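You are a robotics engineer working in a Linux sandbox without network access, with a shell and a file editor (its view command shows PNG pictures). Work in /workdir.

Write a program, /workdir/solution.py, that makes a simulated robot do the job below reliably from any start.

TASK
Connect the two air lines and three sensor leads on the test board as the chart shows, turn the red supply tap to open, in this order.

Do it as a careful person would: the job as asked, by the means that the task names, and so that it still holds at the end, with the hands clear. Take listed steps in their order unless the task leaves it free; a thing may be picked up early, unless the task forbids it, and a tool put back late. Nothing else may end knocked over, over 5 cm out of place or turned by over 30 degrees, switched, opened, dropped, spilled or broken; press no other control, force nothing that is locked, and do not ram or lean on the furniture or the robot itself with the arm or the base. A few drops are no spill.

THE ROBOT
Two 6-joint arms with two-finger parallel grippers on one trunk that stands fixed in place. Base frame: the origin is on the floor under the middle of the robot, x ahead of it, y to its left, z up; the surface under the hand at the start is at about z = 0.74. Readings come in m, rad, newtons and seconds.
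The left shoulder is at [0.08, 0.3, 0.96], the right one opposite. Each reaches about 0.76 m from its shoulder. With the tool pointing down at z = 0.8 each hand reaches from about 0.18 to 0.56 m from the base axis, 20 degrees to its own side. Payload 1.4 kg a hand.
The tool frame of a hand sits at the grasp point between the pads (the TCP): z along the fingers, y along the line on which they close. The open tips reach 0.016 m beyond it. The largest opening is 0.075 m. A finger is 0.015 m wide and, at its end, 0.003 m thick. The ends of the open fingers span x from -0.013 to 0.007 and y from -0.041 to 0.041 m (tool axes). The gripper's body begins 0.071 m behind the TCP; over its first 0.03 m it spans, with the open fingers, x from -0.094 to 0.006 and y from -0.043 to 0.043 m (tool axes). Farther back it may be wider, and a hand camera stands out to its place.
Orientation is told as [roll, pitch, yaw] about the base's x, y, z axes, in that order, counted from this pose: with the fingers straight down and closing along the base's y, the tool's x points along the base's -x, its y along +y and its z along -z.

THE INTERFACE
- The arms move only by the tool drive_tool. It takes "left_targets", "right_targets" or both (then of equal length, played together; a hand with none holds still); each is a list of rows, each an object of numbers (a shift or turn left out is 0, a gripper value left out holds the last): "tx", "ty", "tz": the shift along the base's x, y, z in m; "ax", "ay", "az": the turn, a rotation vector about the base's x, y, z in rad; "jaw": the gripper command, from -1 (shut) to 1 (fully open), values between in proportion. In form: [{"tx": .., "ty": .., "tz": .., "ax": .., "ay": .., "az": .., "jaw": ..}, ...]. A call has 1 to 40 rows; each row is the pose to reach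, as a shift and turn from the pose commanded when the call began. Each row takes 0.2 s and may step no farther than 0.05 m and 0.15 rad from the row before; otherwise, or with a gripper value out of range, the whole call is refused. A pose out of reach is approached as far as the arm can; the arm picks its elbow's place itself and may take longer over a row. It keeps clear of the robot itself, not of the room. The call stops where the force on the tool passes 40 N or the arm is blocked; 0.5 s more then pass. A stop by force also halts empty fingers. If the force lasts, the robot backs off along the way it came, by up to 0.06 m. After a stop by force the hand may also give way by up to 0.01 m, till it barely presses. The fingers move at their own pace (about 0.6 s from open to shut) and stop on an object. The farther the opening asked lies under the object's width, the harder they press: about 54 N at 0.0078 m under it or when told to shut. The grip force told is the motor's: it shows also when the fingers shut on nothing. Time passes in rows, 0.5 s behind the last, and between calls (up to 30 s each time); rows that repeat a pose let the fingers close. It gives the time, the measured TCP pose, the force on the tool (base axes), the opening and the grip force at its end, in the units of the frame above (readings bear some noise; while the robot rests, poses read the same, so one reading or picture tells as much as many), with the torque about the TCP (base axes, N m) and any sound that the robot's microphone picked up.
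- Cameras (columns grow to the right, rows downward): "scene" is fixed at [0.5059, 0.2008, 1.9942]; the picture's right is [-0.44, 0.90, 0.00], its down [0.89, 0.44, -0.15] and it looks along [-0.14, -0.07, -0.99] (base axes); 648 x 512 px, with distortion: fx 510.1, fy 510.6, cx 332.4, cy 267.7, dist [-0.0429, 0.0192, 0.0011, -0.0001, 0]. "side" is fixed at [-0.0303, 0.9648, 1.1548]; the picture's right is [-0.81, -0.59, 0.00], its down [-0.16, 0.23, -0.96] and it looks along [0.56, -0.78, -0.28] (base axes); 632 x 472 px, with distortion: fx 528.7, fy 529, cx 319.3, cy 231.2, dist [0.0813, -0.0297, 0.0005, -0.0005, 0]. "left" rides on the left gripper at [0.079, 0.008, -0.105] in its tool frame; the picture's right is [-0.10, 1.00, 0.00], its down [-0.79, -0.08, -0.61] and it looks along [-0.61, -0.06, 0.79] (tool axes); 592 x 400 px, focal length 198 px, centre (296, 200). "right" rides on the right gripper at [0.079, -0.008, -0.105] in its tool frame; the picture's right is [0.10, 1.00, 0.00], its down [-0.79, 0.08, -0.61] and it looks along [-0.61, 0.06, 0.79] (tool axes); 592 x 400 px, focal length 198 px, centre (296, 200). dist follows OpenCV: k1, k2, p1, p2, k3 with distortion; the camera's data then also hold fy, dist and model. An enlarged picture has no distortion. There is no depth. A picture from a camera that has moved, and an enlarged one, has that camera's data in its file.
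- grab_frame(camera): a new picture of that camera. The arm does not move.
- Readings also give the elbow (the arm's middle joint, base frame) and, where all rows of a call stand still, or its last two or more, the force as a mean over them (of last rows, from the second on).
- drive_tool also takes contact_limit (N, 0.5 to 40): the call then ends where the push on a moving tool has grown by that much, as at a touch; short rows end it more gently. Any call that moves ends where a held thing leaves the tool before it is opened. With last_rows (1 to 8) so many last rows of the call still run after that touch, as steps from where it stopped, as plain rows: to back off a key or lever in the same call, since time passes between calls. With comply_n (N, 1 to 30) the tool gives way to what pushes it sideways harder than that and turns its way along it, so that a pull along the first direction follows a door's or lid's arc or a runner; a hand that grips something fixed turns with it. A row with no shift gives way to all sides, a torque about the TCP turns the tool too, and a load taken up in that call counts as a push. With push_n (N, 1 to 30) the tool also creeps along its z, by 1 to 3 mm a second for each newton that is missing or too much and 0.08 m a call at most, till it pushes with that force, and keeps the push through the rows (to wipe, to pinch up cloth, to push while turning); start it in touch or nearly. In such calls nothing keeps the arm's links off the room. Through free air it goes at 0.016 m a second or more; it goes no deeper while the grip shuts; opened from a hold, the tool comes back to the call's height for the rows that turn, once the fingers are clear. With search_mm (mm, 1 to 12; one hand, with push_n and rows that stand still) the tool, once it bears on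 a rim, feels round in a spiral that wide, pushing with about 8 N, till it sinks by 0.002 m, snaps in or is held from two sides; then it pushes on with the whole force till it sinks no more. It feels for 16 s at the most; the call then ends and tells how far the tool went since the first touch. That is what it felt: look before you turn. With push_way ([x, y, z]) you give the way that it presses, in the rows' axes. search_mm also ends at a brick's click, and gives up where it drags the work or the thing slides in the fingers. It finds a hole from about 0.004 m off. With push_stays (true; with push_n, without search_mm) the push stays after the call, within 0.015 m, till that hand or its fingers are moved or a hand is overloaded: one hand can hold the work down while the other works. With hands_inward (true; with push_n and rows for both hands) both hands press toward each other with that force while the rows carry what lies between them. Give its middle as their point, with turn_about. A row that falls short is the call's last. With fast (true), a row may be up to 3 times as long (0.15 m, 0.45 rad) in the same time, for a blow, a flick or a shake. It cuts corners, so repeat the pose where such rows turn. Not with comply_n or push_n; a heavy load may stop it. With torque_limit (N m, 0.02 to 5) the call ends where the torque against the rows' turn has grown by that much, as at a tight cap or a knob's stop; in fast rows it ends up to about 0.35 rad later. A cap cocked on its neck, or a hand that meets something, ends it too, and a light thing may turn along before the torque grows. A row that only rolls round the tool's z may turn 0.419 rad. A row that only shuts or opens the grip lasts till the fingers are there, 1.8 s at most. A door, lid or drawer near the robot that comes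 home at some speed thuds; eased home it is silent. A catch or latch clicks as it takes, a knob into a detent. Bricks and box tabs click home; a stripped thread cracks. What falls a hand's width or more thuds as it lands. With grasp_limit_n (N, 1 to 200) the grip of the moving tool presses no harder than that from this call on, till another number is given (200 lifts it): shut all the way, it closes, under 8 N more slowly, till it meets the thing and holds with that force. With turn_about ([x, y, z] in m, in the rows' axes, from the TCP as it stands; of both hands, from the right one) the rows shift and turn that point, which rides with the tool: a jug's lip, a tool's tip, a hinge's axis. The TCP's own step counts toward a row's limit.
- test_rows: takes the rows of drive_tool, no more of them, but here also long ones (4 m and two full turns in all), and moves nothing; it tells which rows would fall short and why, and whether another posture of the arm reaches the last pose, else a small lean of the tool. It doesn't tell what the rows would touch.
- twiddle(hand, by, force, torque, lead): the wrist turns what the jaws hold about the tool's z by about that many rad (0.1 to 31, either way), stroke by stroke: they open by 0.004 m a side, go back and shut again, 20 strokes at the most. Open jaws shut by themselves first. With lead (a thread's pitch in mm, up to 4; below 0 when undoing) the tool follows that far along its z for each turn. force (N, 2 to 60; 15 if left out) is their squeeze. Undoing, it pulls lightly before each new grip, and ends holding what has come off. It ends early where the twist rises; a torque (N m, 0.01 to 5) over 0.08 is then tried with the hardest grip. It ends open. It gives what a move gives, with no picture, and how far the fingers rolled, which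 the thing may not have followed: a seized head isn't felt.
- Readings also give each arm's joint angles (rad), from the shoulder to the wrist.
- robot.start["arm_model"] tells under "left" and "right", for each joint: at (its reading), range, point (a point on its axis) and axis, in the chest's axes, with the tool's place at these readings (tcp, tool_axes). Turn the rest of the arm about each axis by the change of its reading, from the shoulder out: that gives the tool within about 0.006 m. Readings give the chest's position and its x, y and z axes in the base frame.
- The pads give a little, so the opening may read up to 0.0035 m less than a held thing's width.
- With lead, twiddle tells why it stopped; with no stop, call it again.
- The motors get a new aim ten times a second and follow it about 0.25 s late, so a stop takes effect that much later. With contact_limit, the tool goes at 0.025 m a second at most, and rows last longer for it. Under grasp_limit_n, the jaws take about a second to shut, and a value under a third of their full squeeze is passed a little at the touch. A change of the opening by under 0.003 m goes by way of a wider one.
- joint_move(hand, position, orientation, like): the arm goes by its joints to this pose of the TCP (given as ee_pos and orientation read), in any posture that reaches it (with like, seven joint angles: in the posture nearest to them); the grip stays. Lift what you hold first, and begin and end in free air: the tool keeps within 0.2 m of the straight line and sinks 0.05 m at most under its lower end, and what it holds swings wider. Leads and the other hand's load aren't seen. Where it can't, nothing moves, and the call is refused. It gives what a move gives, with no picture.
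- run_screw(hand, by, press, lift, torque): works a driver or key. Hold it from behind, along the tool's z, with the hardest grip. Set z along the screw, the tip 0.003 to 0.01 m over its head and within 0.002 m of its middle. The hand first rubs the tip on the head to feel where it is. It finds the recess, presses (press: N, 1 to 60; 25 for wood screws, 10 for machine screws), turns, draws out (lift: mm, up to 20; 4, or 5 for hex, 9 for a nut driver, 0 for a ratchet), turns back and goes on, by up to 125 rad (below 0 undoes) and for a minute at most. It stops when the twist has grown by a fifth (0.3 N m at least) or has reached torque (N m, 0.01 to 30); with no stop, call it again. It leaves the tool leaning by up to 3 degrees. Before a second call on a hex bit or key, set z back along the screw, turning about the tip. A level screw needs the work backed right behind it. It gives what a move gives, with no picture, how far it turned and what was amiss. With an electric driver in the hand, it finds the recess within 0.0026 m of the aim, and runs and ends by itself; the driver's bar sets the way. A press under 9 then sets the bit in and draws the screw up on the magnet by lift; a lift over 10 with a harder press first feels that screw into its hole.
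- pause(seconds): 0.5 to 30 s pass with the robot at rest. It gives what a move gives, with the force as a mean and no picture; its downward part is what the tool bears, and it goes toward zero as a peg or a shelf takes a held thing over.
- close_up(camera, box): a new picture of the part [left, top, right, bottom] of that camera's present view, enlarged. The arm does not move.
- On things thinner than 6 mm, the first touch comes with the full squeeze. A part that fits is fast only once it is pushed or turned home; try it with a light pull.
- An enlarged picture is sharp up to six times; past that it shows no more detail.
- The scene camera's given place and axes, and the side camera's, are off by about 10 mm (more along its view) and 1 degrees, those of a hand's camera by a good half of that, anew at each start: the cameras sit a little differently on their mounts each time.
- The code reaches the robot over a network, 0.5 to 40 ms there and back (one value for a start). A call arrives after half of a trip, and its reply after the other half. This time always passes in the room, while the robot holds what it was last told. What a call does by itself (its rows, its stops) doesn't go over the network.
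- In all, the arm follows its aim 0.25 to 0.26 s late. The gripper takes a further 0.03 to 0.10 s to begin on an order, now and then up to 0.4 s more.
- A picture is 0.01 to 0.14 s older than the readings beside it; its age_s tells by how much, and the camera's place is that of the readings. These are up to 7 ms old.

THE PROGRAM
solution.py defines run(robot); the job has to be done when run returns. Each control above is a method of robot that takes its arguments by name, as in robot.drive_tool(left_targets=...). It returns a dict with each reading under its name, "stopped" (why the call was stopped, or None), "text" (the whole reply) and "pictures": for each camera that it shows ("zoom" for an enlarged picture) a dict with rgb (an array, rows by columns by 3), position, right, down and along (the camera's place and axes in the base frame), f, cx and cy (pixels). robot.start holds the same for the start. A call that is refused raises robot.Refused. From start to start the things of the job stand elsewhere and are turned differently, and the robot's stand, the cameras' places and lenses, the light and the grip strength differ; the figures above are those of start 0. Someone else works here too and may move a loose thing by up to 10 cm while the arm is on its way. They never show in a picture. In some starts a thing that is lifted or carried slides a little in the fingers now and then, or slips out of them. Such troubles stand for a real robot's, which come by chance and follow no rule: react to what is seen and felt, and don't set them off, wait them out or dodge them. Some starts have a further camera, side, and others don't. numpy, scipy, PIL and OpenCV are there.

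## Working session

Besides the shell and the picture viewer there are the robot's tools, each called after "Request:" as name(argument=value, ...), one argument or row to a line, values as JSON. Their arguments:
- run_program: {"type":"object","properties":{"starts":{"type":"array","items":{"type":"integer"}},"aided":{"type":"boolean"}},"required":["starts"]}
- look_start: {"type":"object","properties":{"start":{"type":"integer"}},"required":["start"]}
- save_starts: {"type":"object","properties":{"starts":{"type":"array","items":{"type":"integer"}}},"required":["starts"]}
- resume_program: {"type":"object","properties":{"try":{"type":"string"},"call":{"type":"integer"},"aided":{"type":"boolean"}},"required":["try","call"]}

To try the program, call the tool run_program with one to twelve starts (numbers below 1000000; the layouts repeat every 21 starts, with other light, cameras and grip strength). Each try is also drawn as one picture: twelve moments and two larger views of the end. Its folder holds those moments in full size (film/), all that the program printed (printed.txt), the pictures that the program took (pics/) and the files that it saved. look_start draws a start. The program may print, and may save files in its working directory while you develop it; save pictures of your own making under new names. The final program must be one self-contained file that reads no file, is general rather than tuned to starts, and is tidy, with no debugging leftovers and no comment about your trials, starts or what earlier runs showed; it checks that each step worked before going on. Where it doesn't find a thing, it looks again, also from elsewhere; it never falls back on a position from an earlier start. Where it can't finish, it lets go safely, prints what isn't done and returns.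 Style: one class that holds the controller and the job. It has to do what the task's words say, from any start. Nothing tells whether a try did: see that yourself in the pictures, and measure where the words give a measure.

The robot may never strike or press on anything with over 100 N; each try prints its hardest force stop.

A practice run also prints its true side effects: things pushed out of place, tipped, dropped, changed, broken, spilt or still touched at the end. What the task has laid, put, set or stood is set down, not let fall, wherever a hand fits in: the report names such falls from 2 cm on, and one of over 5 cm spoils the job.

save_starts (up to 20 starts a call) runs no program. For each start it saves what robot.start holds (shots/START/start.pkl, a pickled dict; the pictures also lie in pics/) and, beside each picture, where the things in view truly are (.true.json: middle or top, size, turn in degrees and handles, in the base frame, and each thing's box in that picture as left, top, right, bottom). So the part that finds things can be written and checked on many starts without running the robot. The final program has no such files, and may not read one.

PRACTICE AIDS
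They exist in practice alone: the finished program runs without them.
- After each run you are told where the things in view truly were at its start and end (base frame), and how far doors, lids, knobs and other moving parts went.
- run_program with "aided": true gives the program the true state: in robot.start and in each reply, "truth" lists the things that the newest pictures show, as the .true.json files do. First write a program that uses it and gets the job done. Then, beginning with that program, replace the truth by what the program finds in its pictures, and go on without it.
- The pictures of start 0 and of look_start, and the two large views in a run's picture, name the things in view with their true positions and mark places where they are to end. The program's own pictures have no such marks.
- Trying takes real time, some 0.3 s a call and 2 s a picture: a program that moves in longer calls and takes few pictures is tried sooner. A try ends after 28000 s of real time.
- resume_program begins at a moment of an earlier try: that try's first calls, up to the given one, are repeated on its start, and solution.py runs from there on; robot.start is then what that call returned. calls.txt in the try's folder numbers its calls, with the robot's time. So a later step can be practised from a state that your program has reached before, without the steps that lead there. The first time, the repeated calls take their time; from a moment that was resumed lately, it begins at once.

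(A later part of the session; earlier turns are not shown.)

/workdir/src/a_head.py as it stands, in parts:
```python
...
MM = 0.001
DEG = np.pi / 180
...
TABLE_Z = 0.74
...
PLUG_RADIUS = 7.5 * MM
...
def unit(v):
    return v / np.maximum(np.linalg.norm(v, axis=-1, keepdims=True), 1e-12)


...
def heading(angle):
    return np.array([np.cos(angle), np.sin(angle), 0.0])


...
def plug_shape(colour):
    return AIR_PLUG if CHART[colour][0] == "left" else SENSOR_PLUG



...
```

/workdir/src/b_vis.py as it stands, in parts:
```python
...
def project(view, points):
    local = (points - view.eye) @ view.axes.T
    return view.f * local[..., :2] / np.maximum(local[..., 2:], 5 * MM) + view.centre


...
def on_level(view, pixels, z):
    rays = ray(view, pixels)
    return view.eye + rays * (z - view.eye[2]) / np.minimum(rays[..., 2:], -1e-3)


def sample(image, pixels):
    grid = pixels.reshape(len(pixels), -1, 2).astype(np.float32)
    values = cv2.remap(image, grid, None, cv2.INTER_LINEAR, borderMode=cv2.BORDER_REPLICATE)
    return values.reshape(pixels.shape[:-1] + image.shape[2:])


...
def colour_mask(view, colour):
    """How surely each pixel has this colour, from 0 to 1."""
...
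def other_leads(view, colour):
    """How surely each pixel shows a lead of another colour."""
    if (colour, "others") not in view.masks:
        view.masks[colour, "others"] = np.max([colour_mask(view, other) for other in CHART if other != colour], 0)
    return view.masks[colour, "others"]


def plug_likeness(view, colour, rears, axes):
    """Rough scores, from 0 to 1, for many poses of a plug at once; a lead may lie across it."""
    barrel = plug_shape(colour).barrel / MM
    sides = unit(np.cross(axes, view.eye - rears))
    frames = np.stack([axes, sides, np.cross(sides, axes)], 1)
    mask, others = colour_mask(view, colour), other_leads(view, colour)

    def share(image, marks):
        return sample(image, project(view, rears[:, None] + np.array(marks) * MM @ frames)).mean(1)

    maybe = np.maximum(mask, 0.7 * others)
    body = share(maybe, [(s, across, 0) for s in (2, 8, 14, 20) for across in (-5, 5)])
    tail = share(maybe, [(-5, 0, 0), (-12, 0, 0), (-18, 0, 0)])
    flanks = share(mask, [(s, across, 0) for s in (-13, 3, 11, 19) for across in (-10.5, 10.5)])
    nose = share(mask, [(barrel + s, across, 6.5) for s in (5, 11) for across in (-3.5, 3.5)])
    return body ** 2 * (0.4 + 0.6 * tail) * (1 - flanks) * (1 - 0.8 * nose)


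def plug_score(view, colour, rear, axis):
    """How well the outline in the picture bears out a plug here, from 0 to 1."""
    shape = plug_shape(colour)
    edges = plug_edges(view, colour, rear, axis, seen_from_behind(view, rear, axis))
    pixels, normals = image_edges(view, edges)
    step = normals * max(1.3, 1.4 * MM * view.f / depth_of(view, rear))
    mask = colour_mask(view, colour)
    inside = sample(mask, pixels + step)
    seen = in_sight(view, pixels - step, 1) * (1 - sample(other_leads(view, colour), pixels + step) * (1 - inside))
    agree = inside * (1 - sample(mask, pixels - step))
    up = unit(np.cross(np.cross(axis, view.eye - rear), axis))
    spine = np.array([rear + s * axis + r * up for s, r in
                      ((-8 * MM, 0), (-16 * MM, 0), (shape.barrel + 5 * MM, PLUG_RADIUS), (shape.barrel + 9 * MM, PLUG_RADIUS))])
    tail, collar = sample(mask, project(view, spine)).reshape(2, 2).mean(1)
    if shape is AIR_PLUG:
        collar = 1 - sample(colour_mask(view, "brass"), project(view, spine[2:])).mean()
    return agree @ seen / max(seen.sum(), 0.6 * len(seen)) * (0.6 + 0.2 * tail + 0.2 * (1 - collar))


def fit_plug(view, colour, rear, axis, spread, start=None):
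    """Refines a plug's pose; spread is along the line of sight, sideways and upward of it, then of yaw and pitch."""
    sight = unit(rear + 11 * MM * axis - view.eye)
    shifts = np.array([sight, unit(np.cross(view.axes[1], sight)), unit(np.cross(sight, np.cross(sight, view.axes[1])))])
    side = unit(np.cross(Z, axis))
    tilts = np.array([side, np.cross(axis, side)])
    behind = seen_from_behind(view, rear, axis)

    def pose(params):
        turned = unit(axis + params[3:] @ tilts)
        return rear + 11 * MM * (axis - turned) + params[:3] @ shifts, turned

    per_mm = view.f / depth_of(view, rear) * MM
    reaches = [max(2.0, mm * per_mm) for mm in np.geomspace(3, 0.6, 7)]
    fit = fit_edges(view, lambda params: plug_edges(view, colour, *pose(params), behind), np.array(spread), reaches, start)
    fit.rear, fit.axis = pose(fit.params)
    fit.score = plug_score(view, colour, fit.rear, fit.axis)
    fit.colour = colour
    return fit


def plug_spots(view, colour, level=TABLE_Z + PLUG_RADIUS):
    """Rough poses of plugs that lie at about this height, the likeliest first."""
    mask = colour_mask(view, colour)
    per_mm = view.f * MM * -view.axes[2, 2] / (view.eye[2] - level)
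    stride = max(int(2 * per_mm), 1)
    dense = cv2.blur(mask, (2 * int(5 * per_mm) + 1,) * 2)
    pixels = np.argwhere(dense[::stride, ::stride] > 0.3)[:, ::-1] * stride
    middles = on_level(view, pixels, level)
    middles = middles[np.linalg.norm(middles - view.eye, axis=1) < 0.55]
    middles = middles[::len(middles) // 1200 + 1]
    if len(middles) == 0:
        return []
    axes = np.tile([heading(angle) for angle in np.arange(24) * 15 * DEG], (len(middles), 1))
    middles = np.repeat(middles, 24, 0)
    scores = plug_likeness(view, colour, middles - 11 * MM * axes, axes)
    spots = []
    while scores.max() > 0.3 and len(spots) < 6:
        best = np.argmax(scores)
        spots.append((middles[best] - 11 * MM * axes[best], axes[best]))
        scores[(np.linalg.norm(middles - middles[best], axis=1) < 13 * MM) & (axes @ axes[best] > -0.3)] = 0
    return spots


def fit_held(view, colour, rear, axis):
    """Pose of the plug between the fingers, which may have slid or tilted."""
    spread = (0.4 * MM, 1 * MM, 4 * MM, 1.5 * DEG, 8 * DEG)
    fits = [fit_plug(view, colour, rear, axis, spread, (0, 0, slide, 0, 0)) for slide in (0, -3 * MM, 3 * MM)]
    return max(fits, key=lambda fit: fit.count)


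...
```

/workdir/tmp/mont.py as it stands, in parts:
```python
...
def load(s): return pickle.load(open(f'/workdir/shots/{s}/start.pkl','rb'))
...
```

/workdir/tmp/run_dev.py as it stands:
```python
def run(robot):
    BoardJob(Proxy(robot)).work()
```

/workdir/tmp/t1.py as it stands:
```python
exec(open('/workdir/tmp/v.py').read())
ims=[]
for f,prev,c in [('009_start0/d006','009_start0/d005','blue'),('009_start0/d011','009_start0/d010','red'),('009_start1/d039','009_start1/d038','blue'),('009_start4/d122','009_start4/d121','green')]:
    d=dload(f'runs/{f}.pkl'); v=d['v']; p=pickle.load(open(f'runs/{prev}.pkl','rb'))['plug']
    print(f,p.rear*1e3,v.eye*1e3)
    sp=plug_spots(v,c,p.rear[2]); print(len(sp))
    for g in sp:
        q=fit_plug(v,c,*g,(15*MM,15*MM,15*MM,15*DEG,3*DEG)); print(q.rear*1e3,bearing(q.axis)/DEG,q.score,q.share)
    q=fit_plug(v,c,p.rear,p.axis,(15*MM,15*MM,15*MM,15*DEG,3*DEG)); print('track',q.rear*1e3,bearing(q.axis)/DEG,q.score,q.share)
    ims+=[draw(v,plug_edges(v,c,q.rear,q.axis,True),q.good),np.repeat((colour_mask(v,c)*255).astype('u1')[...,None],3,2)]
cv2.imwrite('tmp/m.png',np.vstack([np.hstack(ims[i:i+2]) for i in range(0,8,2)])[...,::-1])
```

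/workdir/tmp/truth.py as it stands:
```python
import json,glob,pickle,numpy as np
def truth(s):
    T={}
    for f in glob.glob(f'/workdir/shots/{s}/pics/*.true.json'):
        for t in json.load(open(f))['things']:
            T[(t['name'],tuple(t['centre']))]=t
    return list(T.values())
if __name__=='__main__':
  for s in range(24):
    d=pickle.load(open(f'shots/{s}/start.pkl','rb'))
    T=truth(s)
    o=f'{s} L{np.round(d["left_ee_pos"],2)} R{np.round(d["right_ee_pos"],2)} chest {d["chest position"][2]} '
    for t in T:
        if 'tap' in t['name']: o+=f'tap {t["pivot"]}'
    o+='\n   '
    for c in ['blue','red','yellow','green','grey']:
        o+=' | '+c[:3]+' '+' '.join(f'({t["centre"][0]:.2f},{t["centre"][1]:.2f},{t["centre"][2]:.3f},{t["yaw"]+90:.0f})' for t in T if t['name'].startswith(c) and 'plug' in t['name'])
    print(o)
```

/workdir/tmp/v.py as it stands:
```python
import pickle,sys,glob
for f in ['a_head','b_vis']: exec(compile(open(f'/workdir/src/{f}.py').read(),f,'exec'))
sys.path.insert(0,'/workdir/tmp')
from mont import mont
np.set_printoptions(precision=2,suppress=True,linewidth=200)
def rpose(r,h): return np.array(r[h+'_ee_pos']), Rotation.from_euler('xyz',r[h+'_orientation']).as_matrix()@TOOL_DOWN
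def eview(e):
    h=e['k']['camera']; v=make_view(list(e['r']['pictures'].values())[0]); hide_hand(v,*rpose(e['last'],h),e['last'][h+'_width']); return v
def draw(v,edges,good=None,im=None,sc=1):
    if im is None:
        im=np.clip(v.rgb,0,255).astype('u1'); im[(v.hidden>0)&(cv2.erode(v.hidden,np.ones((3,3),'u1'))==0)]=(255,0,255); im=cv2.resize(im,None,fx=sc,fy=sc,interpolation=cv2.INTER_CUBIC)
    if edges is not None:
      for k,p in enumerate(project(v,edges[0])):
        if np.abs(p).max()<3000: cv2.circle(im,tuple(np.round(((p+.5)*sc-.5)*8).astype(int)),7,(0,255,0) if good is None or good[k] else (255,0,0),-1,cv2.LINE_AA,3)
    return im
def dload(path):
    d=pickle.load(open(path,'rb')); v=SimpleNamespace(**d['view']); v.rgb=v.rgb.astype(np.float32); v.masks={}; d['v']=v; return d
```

```bash
cd /workdir && python3 - <<'E'
s=open('src/b_vis.py').read()
a=s.index('def plug_spots'); b=s.index('def fit_held')
s=s[:a]+'''def plug_spots(view, colour, level=TABLE_Z + PLUG_RADIUS):
    """Rough poses of plugs that lie at about this height, the likeliest first."""
    height = view.eye[2] - level
    per_mm = view.f * MM * -view.axes[2, 2] / height
    stride = max(int(2 * per_mm), 1)
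    dense = cv2.blur(colour_mask(view, colour), (2 * int(5 * per_mm) + 1,) * 2)
    pixels = np.argwhere(dense[::stride, ::stride] > 0.3)[:, ::-1] * stride
    offsets = on_level(view, pixels, level) - view.eye
    offsets = offsets[np.linalg.norm(offsets, axis=1) < 0.55]
    if len(offsets) == 0:
        return []
    offsets = np.vstack([offsets[::len(offsets) // 900 + 1] * scale for scale in (0.86, 1.0, 1.12)])
    axes = np.tile([heading(angle) for angle in np.arange(24) * 15 * DEG], (len(offsets), 1))
    offsets = np.repeat(offsets, 24, 0)
    rears, sights = view.eye + offsets - 11 * MM * axes, unit(offsets)
    scores = np.concatenate([plug_likeness(view, colour, rears[k:k + 20000], axes[k:k + 20000]) for k in range(0, len(axes), 20000)])
    scores *= 1 - 0.3 * np.abs(offsets[:, 2] / height + 1)
    spots = []
    while scores.max() > 0.3 and len(spots) < 6:
        best = np.argmax(scores)
        spots.append((rears[best], axes[best]))
        scores[(np.linalg.norm(np.cross(sights, offsets[best]), axis=1) < 12 * MM) & (axes @ axes[best] > -0.3)] = 0
    return spots


'''+s[b:]
open('src/b_vis.py','w').write(s)
E
python3 tmp/t_find.py new | tail -30;  python3 tmp/t1.py
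```

```text
0 21 397  MISS grey 1/2
0 22 397  FALSE grey 0.55
0 25 397  FALSE grey 0.53 MISS grey 1/2
1 7 397  FALSE blue 0.96 FALSE blue 0.73 MISS blue 0/2
1 8 397  FALSE blue 0.96 MISS blue 0/1 MISS red 0/2
1 22 397  FALSE grey 0.58
3 21 397  FALSE grey 0.88 FALSE grey 0.78 MISS grey 0/2
3 25 397  FALSE grey 0.99 FALSE grey 0.98 MISS grey 0/2
6 21 397  FALSE green 0.67
6 22 397  FALSE yellow 0.86
7 8 397  MISS red 1/2
9 22 397  FALSE grey 0.54
10 21 397  MISS green 0/1
10 22 397  FALSE grey 0.62
10 26 397  FALSE grey 0.55
11 7 397  FALSE blue 0.53
11 17 397  FALSE yellow 0.50
11 18 397  FALSE yellow 0.52
11 22 397  FALSE yellow 0.64 MISS yellow 1/2
11 30 592  FALSE green 0.56
12 17 397  FALSE yellow 0.57
12 18 397  FALSE yellow 0.57
12 22 397  FALSE green 0.62
[284, 270, 23, 0] 0.15972576660363852
009_start0/d006 [380.71 437.8  742.65] [267.82 473.98 808.83]
6
[381.35 439.14 742.58] -10.891462001199017 0.77593124 0.8863636363636364
[378.9  492.6  746.86] -26.858282823307 0.39471596 0.5238095238095238
[387.17 436.91 740.4 ] 143.1237394884883 0.44322225 0.25
[374.95 490.28 752.08] -151.31617691249843 0.13240167 0.1875
[363.28 443.84 737.61] 1.7673506827777719 0.34646985 0.06818181818181818
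[377.25 439.38 734.26] 161.19965973198984 0.24591212 0.11363636363636363
track [381.29 439.15 742.7 ] -10.86435402275603 0.7684673 0.9090909090909091
009_start0/d011 [615.43 456.39 731.39] [516.44 410.04 816.53]
6
[646.78 469.15 732.6 ] 31.602485295730528 0.4971591 0.29545454545454547
[626.65 525.04 732.43] 36.02996474048739 0.39255565 0.2631578947368421
[645.76 471.13 731.31] -156.60284535801048 0.21970831 0.25
[608.06 517.67 740.08] -90.58651730760796 0.19453433 0.10714285714285714
[684.31 493.97 717.77] 21.015762513523175 0.26087555 0.22727272727272727
[668.78 481.51 730.83] 166.0253310271291 0.2801141 0.20454545454545456
track [613.37 454.96 730.24] 28.999877419565948 0.2888777 0.20454545454545456
009_start1/d039 [396.38 214.2  749.19] [275.49 238.19 850.27]
6
[441.43 255.23 752.81] -4.35570408660724 0.5640909 0.4642857142857143
[370.83 267.47 758.56] 8.619554425767666 0.51507246 0.25
[373.18 276.85 737.42] -172.40369805541295 0.25639442 0.25
[431.3  194.71 748.74] 60.62829975049517 0.36152527 0.18181818181818182
[471.52 258.26 748.35] -3.414453145793247 0.09191012 0.10344827586206896
[397.62 266.11 747.96] 148.32050720339905 0.35110497 0.11363636363636363
track [397.07 215.18 750.04] -3.278988289413801 0.019898055 0.0
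009_start4/d122 [ 376.61 -107.43  743.39] [330.43  -1.83 859.  ]
6
[378.98 -86.73 729.48] -75.03829935507522 0.36725774 0.022727272727272728
[ 387.41 -105.82  742.15] -71.73327857428112 0.993576 0.6136363636363636
[ 394.22 -116.36  732.27] 133.72974777383206 0.5970823 0.1590909090909091
[366.96 -63.81 725.03] -65.72191619463236 0.31014737 0.2857142857142857
[374.31 -75.   730.53] 120.23533341662426 0.14175728 0.17391304347826086
[ 391.97 -119.74  742.19] -71.07297833970848 0.23628709 0.1590909090909091
track [ 376.27 -107.44  743.24] -71.99518308513748 0.079757474 0.022727272727272728
```

```bash
cd /workdir && python3 - <<'E'
s=open('src/b_vis.py').read()
a=s.index('def plug_likeness'); b=s.index('def plug_score')
s=s[:a]+'''def plug_likeness(view, colour, rears, axes):
    """Rough scores, from 0 to 1, for many poses of a plug at once; a lead may lie across it."""
    sights = unit(rears + 11 * MM * axes - view.eye)
    sides = unit(np.cross(axes, sights))
    onward = np.cross(sights, sides)
    slant = np.sum(axes * sights, 1, keepdims=True)
    barrel = axes * plug_shape(colour).barrel
    frames = np.stack([sides * MM, onward * MM, barrel, onward * np.abs(slant) * PLUG_RADIUS, onward * slant * PLUG_RADIUS], 1)
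    mask = colour_mask(view, colour)
    maybe = np.maximum(mask, 0.7 * other_leads(view, colour))

    def share(image, marks):
        """Mean at mirrored marks: sideways, onward, along the barrel, and by the bulge of its two ends."""
        marks = np.vstack([marks, np.multiply(marks, (-1, 1, 1, 1, 1))])
        return sample(image, project(view, rears[:, None] + marks @ frames)).mean(1)

    body = share(maybe, [(5.5, 0, 0.1, 0, 0), (5.5, 0, 0.5, 0, 0), (5.5, -1, 1, 0, 0.4), (2.5, -2.5, 1, 0, 0.9)])
    tail = share(maybe, [(1, -3, 0, -1, 0), (0, -9, 0, -1, 0)])
    flanks = share(mask, [(9.7, 0, along, 0, 0) for along in (0.05, 0.5, 0.95)])
    shoulders = share(mask, [(6.8, -3, 0, -0.6, 0), (7.5, -7, 0, -1, 0)])
    nose = share(mask, [(1.5, 2.5, 1, 0, 1), (4, 3, 1, 0.4, 0.4)])
    return body ** 2 * (0.3 + 0.7 * tail) * (1 - 0.9 * flanks) * (1 - 0.7 * shoulders) * (1 - 0.8 * nose)


'''+s[b:]
open('src/b_vis.py','w').write(s)
E
python3 tmp/t_find.py new | tail -30;  python3 tmp/t1.py
```

```text
0 21 397  FALSE grey 0.51 MISS grey 1/2
0 25 397  FALSE grey 0.53 MISS grey 0/2
1 4 397  FALSE blue 0.82 MISS red 1/2
1 7 397  FALSE blue 0.96 FALSE blue 0.94 MISS blue 0/2
1 8 397  FALSE blue 0.96 MISS blue 0/1 MISS red 0/2
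1 22 397  FALSE grey 0.52
1 26 397  FALSE grey 0.52
3 21 397  FALSE grey 0.88 FALSE grey 0.78 MISS grey 0/2
3 25 397  FALSE grey 0.99 FALSE grey 0.98 MISS grey 0/2
3 26 397  FALSE grey 0.50
5 21 397  FALSE grey 0.51
6 21 397  FALSE green 0.64
6 22 397  FALSE yellow 0.85
8 22 397  FALSE grey 0.53
9 22 397  FALSE grey 0.54
9 34 592  FALSE grey 0.55
10 21 397  MISS green 0/1
10 22 397  FALSE grey 0.62 FALSE grey 0.53
10 26 397  FALSE grey 0.55
11 17 397  FALSE yellow 0.52 FALSE green 0.52
11 18 397  FALSE yellow 0.52 FALSE green 0.51
11 21 397  MISS grey 1/2
11 22 397  FALSE yellow 0.58 FALSE green 0.55
12 17 397  FALSE yellow 0.56
12 18 397  FALSE yellow 0.57
12 22 397  FALSE yellow 0.53 FALSE yellow 0.52
[284, 269, 32, 0] 0.15252231902816668
009_start0/d006 [380.71 437.8  742.65] [267.82 473.98 808.83]
4
[381.47 439.09 742.49] -10.831593284754897 0.7761786 0.9090909090909091
[358.85 448.74 743.05] -0.46410245109970766 0.050380897 0.045454545454545456
[383.13 442.56 742.34] 167.41629358984272 0.23802114 0.13636363636363635
[429.89 499.16 733.37] -99.86306383147377 0.26694176 0.3181818181818182
track [381.29 439.15 742.7 ] -10.86435402275603 0.7684673 0.9090909090909091
009_start0/d011 [615.43 456.39 731.39] [516.44 410.04 816.53]
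3
[624.22 459.45 744.33] 31.656769125126914 0.9084988 0.6818181818181818
[626.51 541.6  732.7 ] -60.42229781125313 0.36178544 0.11538461538461539
[642.81 470.96 744.39] -148.42912315797125 0.43626285 0.5
track [613.37 454.96 730.24] 28.999877419565948 0.2888777 0.20454545454545456
009_start1/d039 [396.38 214.2  749.19] [275.49 238.19 850.27]
6
[373.78 275.13 733.77] 179.30749681676102 0.46076638 0.20454545454545456
[441.31 255.23 752.91] -4.423129407942204 0.56354547 0.5714285714285714
[370.81 265.84 761.46] 3.6378287090934887 0.43809602 0.09090909090909091
[403.58 263.13 763.53] -29.838688624683183 0.23491111 0.05263157894736842
[429.09 255.35 763.26] 177.93032893121355 0.18017934 0.15384615384615385
[392.55 266.2  748.62] 150.29174095439055 0.33237883 0.11363636363636363
track [397.07 215.18 750.04] -3.278988289413801 0.019898055 0.0
009_start4/d122 [ 376.61 -107.43  743.39] [330.43  -1.83 859.  ]
6
[ 391.74 -117.76  729.58] 117.58659141659577 0.29123658 0.36363636363636365
[ 387.39 -105.81  742.18] -71.71713052409298 0.993576 0.6363636363636364
[381.93 -92.53 729.49] -71.49164277204041 0.27519056 0.1590909090909091
[ 394.73 -127.44  730.25] 91.97749906643897 0.2872777 0.11363636363636363
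[380.67 -89.84 726.05] 119.90923107473739 0.4647374 0.11363636363636363
[371.19 -72.65 726.9 ] -68.71691659549221 0.4055951 0.38461538461538464
track [ 376.27 -107.44  743.24] -71.99518308513748 0.079757474 0.022727272727272728
```

```bash
cd /workdir && python3 - <<'E'
s=open('src/b_vis.py').read()
s=s.replace('''    body = share(maybe, [(5.5, 0, 0.1, 0, 0), (5.5, 0, 0.5, 0, 0), (5.5, -1, 1, 0, 0.4), (2.5, -2.5, 1, 0, 0.9)])
''','''    inside = [(5.5, 0, 0.1, 0, 0), (5.5, 0, 0.5, 0, 0), (5.5, -1, 1, 0, 0.4), (2.5, -2.5, 1, 0, 0.9)]
    body = share(maybe, inside) ** 2 * np.minimum(share(mask, inside) / 0.6, 1)
''').replace("return body ** 2 * (0.3","return body * (0.3")
s=s.replace('''    while scores.max() > 0.3 and len(spots) < 6:''','''    while scores.max() > 0.3 and len(spots) < 14:''')
s=s.replace('''< 12 * MM) & (axes @ axes[best] > -0.3)] = 0''','''< 7 * MM) & (axes @ axes[best] > 0.6)] = 0''')
s=s.replace('''    fit.score = plug_score(view, colour, fit.rear, fit.axis)
''','''    fit.score = plug_score(view, colour, fit.rear, fit.axis) * min(0.45 + fit.share, 1)
''')
open('src/b_vis.py','w').write(s)
E
python3 tmp/t_find.py new | tail -30;  python3 tmp/t1.py | awk '/start/{print} /^\[/{if($(NF-1)>0.4)print}'
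```

```text
0 21 397  MISS grey 1/2
1 4 397  FALSE blue 0.82
1 7 397  FALSE blue 0.96 FALSE blue 0.94 MISS blue 0/2
1 8 397  FALSE blue 0.96 MISS blue 0/1 MISS red 0/2
3 21 397  FALSE grey 0.88 FALSE grey 0.78 MISS grey 0/2
3 25 397  FALSE grey 0.99 FALSE grey 0.98 MISS grey 0/2
6 22 397  FALSE yellow 0.85
9 7 397  MISS blue 1/2
10 21 397  MISS green 0/1
10 22 397  FALSE grey 0.54
11 21 397  MISS grey 1/2
[284, 271, 10, 0] 0.1993786347966616
009_start0/d006 [380.71 437.8  742.65] [267.82 473.98 808.83]
[381.47 439.09 742.49] -10.831593284754897 0.7761786 0.9090909090909091
[393.53 488.82 739.86] -11.84889981535664 0.67739195 0.8846153846153846
009_start0/d011 [615.43 456.39 731.39] [516.44 410.04 816.53]
[624.22 459.45 744.33] 31.656769125126914 0.9084988 0.6818181818181818
[615.58 519.52 731.88] 30.463866154298955 0.6058587653021659 0.3870967741935484
[642.81 470.96 744.39] -148.42912315797125 0.41444970369338985 0.5
009_start1/d039 [396.38 214.2  749.19] [275.49 238.19 850.27]
[441.31 255.23 752.91] -4.423129407942204 0.56354547 0.5714285714285714
009_start4/d122 [ 376.61 -107.43  743.39] [330.43  -1.83 859.  ]
[ 387.39 -105.81  742.18] -71.71713052409298 0.993576 0.6363636363636364
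```

```bash
cd /workdir && python3 - <<'E'
import json,glob,cv2,numpy as np
out=[]
for f in sorted(glob.glob('shots/*/pics/*.true.json')):
    for t in json.load(open(f))['things']:
        if 'tap' in t['name']:
            b=t['box']; out.append(((b[2]-b[0])*(b[3]-b[1]),f,t))
out.sort(key=lambda o:-o[0])
print(out[0][2]); ims=[]
for a,f,t in out[:12]:
    im=cv2.imread(f.replace('.true.json','.png')); b=t['box']; cx,cy=(b[0]+b[2])//2,(b[1]+b[3])//2
    im=cv2.copyMakeBorder(im,60,60,60,60,0)[cy+10:cy+110,cx+10:cx+110]; ims.append(cv2.resize(im,None,fx=3.5,fy=3.5,interpolation=cv2.INTER_CUBIC)); print(a,f)
cv2.imwrite('tmp/m.png',np.vstack([np.hstack(ims[i:i+4]) for i in (0,4,8)]))
E
```

```text
Traceback (most recent call last):
  File "<stdin>", line 6, in <module>
KeyError: 'box'
```

View /workdir/tmp/m.png

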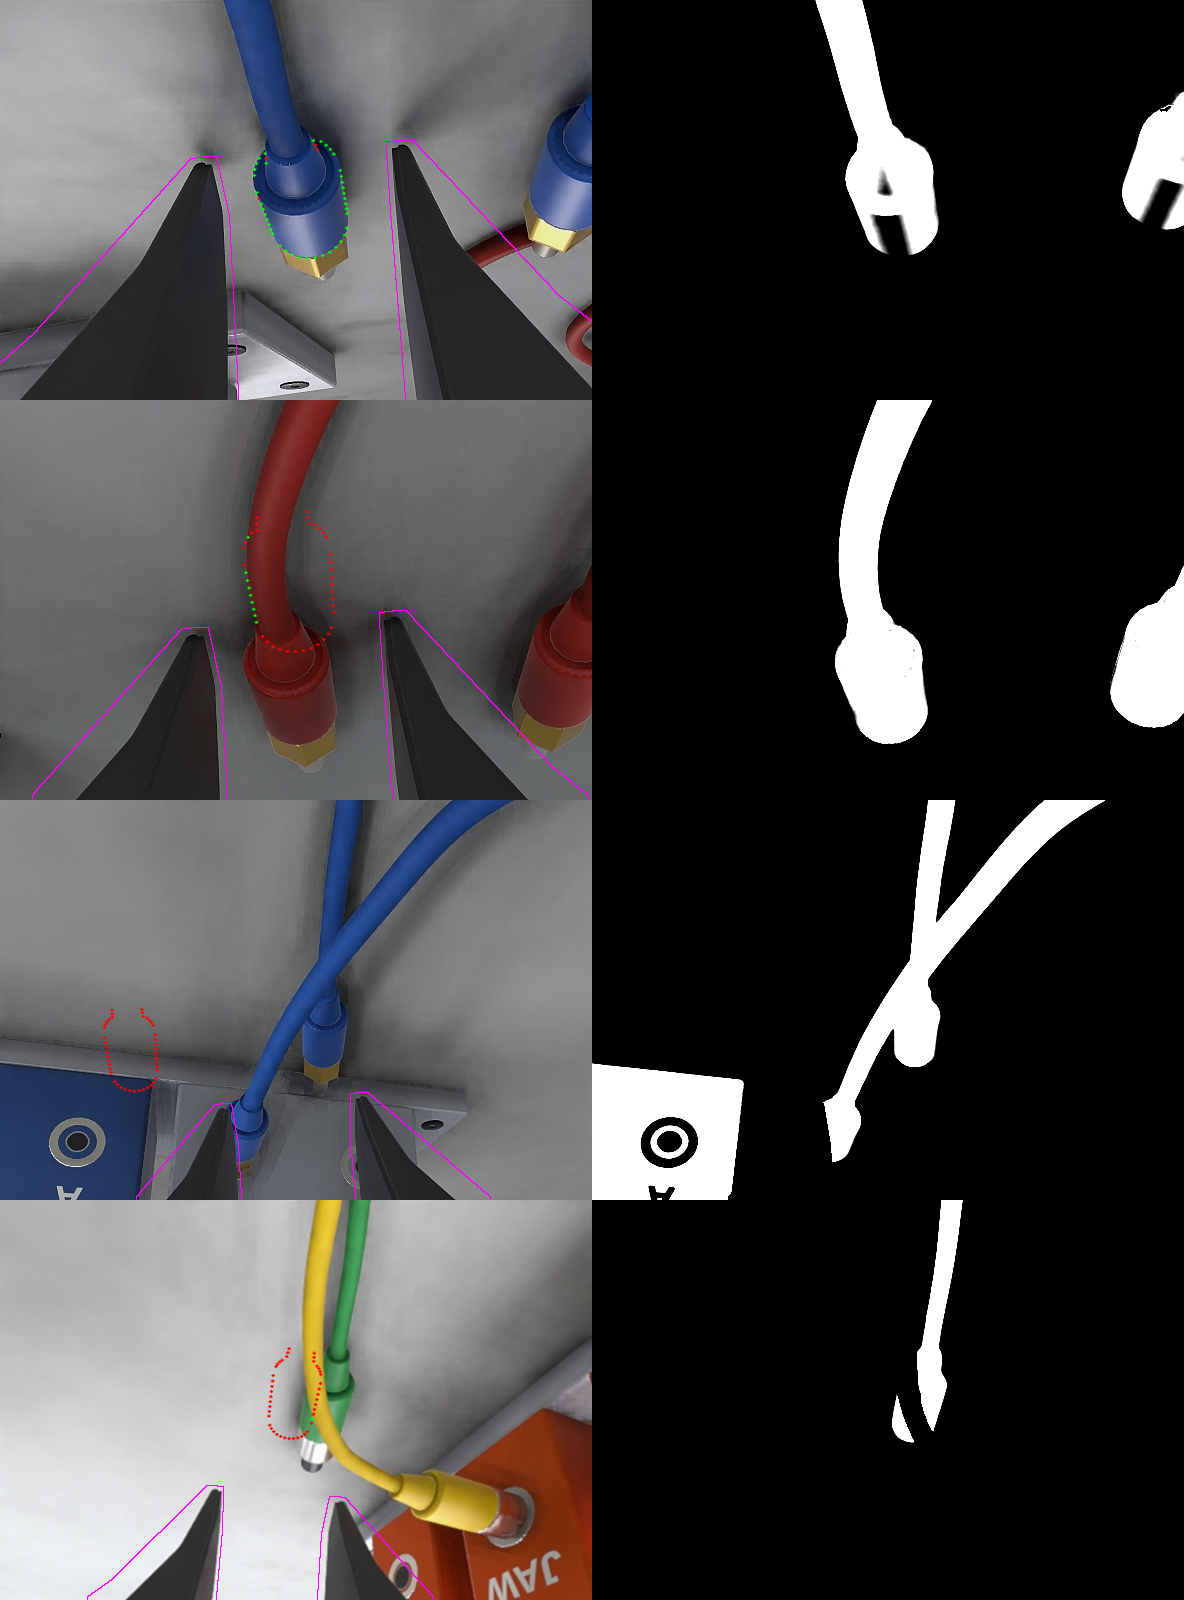

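```bash
cd /workdir && ls -la . src tmp runs | head -150 && cat build.sh && wc -l src/*
```

```text
.:
total 96
drwxr-xr-x  9 agent agent  4096 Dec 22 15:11 .
drwxr-xr-x 22 root  root   4096 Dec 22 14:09 ..
drwxr-xr-x  2 agent agent  4096 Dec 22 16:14 __pycache__
-rwxr-xr-x  1 agent agent   273 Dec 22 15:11 build.sh
drwxr-xr-x  2 agent agent  4096 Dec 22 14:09 pics
drwxr-xr-x 27 agent agent  4096 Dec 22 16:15 runs
drwxr-xr-x 42 agent agent  4096 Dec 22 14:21 shots
-rw-r--r--  1 agent agent 55722 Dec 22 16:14 solution.py
drwxr-xr-x  2 agent agent  4096 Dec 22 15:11 src
drwxr-xr-x  3 agent agent  4096 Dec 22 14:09 start0
drwxr-xr-x  2 agent agent  4096 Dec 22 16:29 tmp

runs:
total 132
drwxr-xr-x 27 agent agent  4096 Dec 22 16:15 .
drwxr-xr-x  9 agent agent  4096 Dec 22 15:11 ..
drwxr-xr-x  4 agent agent  4096 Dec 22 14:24 003_start0
drwxr-xr-x  4 agent agent  4096 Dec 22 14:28 004_start4
drwxr-xr-x  4 agent agent  4096 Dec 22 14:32 005_start0
drwxr-xr-x  4 agent agent  4096 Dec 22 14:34 005_start1
drwxr-xr-x  4 agent agent  4096 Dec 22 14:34 005_start10
drwxr-xr-x  4 agent agent  4096 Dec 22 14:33 005_start11
drwxr-xr-x  4 agent agent  4096 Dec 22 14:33 005_start12
drwxr-xr-x  4 agent agent  4096 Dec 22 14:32 005_start2
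drwxr-xr-x  4 agent agent  4096 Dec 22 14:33 005_start3
drwxr-xr-x  4 agent agent  4096 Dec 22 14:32 005_start5
drwxr-xr-x  4 agent agent  4096 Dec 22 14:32 005_start6
drwxr-xr-x  4 agent agent  4096 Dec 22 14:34 005_start7
drwxr-xr-x  4 agent agent  4096 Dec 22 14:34 005_start8
drwxr-xr-x  4 agent agent  4096 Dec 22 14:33 005_start9
drwxr-xr-x  4 agent agent  4096 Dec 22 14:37 006_start4
drwxr-xr-x  4 agent agent  4096 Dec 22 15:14 007_start0
drwxr-xr-x  4 agent agent  4096 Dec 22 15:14 007_start4
drwxr-xr-x  4 agent agent  4096 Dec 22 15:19 008_start4
drwxr-xr-x  4 agent agent 12288 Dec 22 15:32 009_start0
drwxr-xr-x  4 agent agent 12288 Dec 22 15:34 009_start1
drwxr-xr-x  4 agent agent 12288 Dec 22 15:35 009_start4
drwxr-xr-x  4 agent agent  4096 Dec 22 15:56 010_start1
drwxr-xr-x  4 agent agent  4096 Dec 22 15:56 010_start4
drwxr-xr-x  4 agent agent  4096 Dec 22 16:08 011_start4
drwxr-xr-x  4 agent agent  4096 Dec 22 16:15 012_start1

src:
total 72
drwxr-xr-x 2 agent agent  4096 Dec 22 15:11 .
drwxr-xr-x 9 agent agent  4096 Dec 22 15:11 ..
-rw-r--r-- 1 agent agent  4790 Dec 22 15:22 a_head.py
-rw-r--r-- 1 agent agent 21739 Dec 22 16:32 b_vis.py
-rw-r--r-- 1 agent agent  5585 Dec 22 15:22 c_kin.py
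-rw-r--r-- 1 agent agent  9659 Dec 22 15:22 d_ctl.py
-rw-r--r-- 1 agent agent 11935 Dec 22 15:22 e_job.py

tmp:
total 81464
drwxr-xr-x 2 agent agent     4096 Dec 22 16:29 .
drwxr-xr-x 9 agent agent     4096 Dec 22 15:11 ..
-rw-r--r-- 1 agent agent  1496512 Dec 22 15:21 a.png
-rw-r--r-- 1 agent agent      855 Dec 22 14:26 an1.py
-rw-r--r-- 1 agent agent     1006 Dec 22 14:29 an2.py
-rw-r--r-- 1 agent agent      647 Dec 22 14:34 an3.py
-rw-r--r-- 1 agent agent     1374 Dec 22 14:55 an4.py
-rw-r--r-- 1 agent agent      844 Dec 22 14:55 an5.py
-rw-r--r-- 1 agent agent  2812735 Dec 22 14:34 b.png
-rw-r--r-- 1 agent agent    19759 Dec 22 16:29 b_vis_old.py
-rw-r--r-- 1 agent agent     2999 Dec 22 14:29 ba.py
-rw-r--r-- 1 agent agent     2194 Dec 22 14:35 base.py
-rw-r--r-- 1 agent agent 56562848 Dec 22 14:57 bf.pkl
-rw-r--r-- 1 agent agent     3234 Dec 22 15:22 dbg.py
-rw-r--r-- 1 agent agent     1742 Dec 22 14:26 kin.py
-rw-r--r-- 1 agent agent  1179573 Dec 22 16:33 m.png
-rw-r--r-- 1 agent agent  2808455 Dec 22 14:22 m_scene_0.png
-rw-r--r-- 1 agent agent  2881233 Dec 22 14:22 m_scene_12.png
-rw-r--r-- 1 agent agent  2766807 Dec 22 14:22 m_scene_18.png
-rw-r--r-- 1 agent agent  2807131 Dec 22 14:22 m_scene_6.png
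-rw-r--r-- 1 agent agent  2464316 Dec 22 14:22 m_side_0.png
-rw-r--r-- 1 agent agent  2399763 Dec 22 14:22 m_side_12.png
-rw-r--r-- 1 agent agent  2463319 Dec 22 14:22 m_side_18.png
-rw-r--r-- 1 agent agent  2565624 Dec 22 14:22 m_side_6.png
-rw-r--r-- 1 agent agent      673 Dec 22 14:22 mont.py
-rw-r--r-- 1 agent agent      564 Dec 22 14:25 mp.py
-rw-r--r-- 1 agent agent      735 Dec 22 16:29 new.txt
-rw-r--r-- 1 agent agent      543 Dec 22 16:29 old.txt
-rw-r--r-- 1 agent agent      168 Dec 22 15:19 raw.py
-rw-r--r-- 1 agent agent     1101 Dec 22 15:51 recon.py
-rw-r--r-- 1 agent agent       50 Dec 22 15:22 run_dev.py
-rw-r--r-- 1 agent agent      897 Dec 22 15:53 t1.py
-rw-r--r-- 1 agent agent      938 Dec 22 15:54 t2.py
-rw-r--r-- 1 agent agent      698 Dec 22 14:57 t_board.py
-rw-r--r-- 1 agent agent     2704 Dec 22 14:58 t_dims.py
-rw-r--r-- 1 agent agent     1139 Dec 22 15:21 t_dims2.py
-rw-r--r-- 1 agent agent     1341 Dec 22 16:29 t_find.py
-rw-r--r-- 1 agent agent      342 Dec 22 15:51 t_fr.py
-rw-r--r-- 1 agent agent      864 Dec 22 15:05 t_hue.py
-rw-r--r-- 1 agent agent      729 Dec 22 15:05 t_mask.py
-rw-r--r-- 1 agent agent      829 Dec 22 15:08 t_noise.py
-rw-r--r-- 1 agent agent      753 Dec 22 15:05 t_plug.py
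-rw-r--r-- 1 agent agent      281 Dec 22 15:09 t_reach.py
-rw-r--r-- 1 agent agent      963 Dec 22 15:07 t_stiff.py
-rw-r--r-- 1 agent agent     1026 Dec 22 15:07 t_stiff2.py
-rw-r--r-- 1 agent agent     1024 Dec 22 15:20 t_stiff3.py
-rw-r--r-- 1 agent agent      998 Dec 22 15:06 t_surv.py
-rw-r--r-- 1 agent agent      830 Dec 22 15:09 t_tips.py
-rw-r--r-- 1 agent agent     1013 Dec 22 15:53 top.py
-rw-r--r-- 1 agent agent      807 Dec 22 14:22 truth.py
-rw-r--r-- 1 agent agent     1150 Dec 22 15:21 v.py
-rw-r--r-- 1 agent agent     1745 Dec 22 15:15 x1.py
-rw-r--r-- 1 agent agent      760 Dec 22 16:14 x_id.py
-rw-r--r-- 1 agent agent     1633 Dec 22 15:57 x_search.py
#!/bin/bash
# build.sh final | build.sh dev [extra.py]
cd /workdir
if [ "$1" = final ]; then cat src/[a-z]_*.py | grep -v '#dbg$' > solution.py
else cat src/[a-z]_*.py tmp/dbg.py ${2:-tmp/run_dev.py} > solution.py; fi
python3 -m py_compile solution.py && wc -l solution.py
  116 src/a_head.py
  419 src/b_vis.py
  107 src/c_kin.py
  184 src/d_ctl.py
  219 src/e_job.py
 1045 total
```

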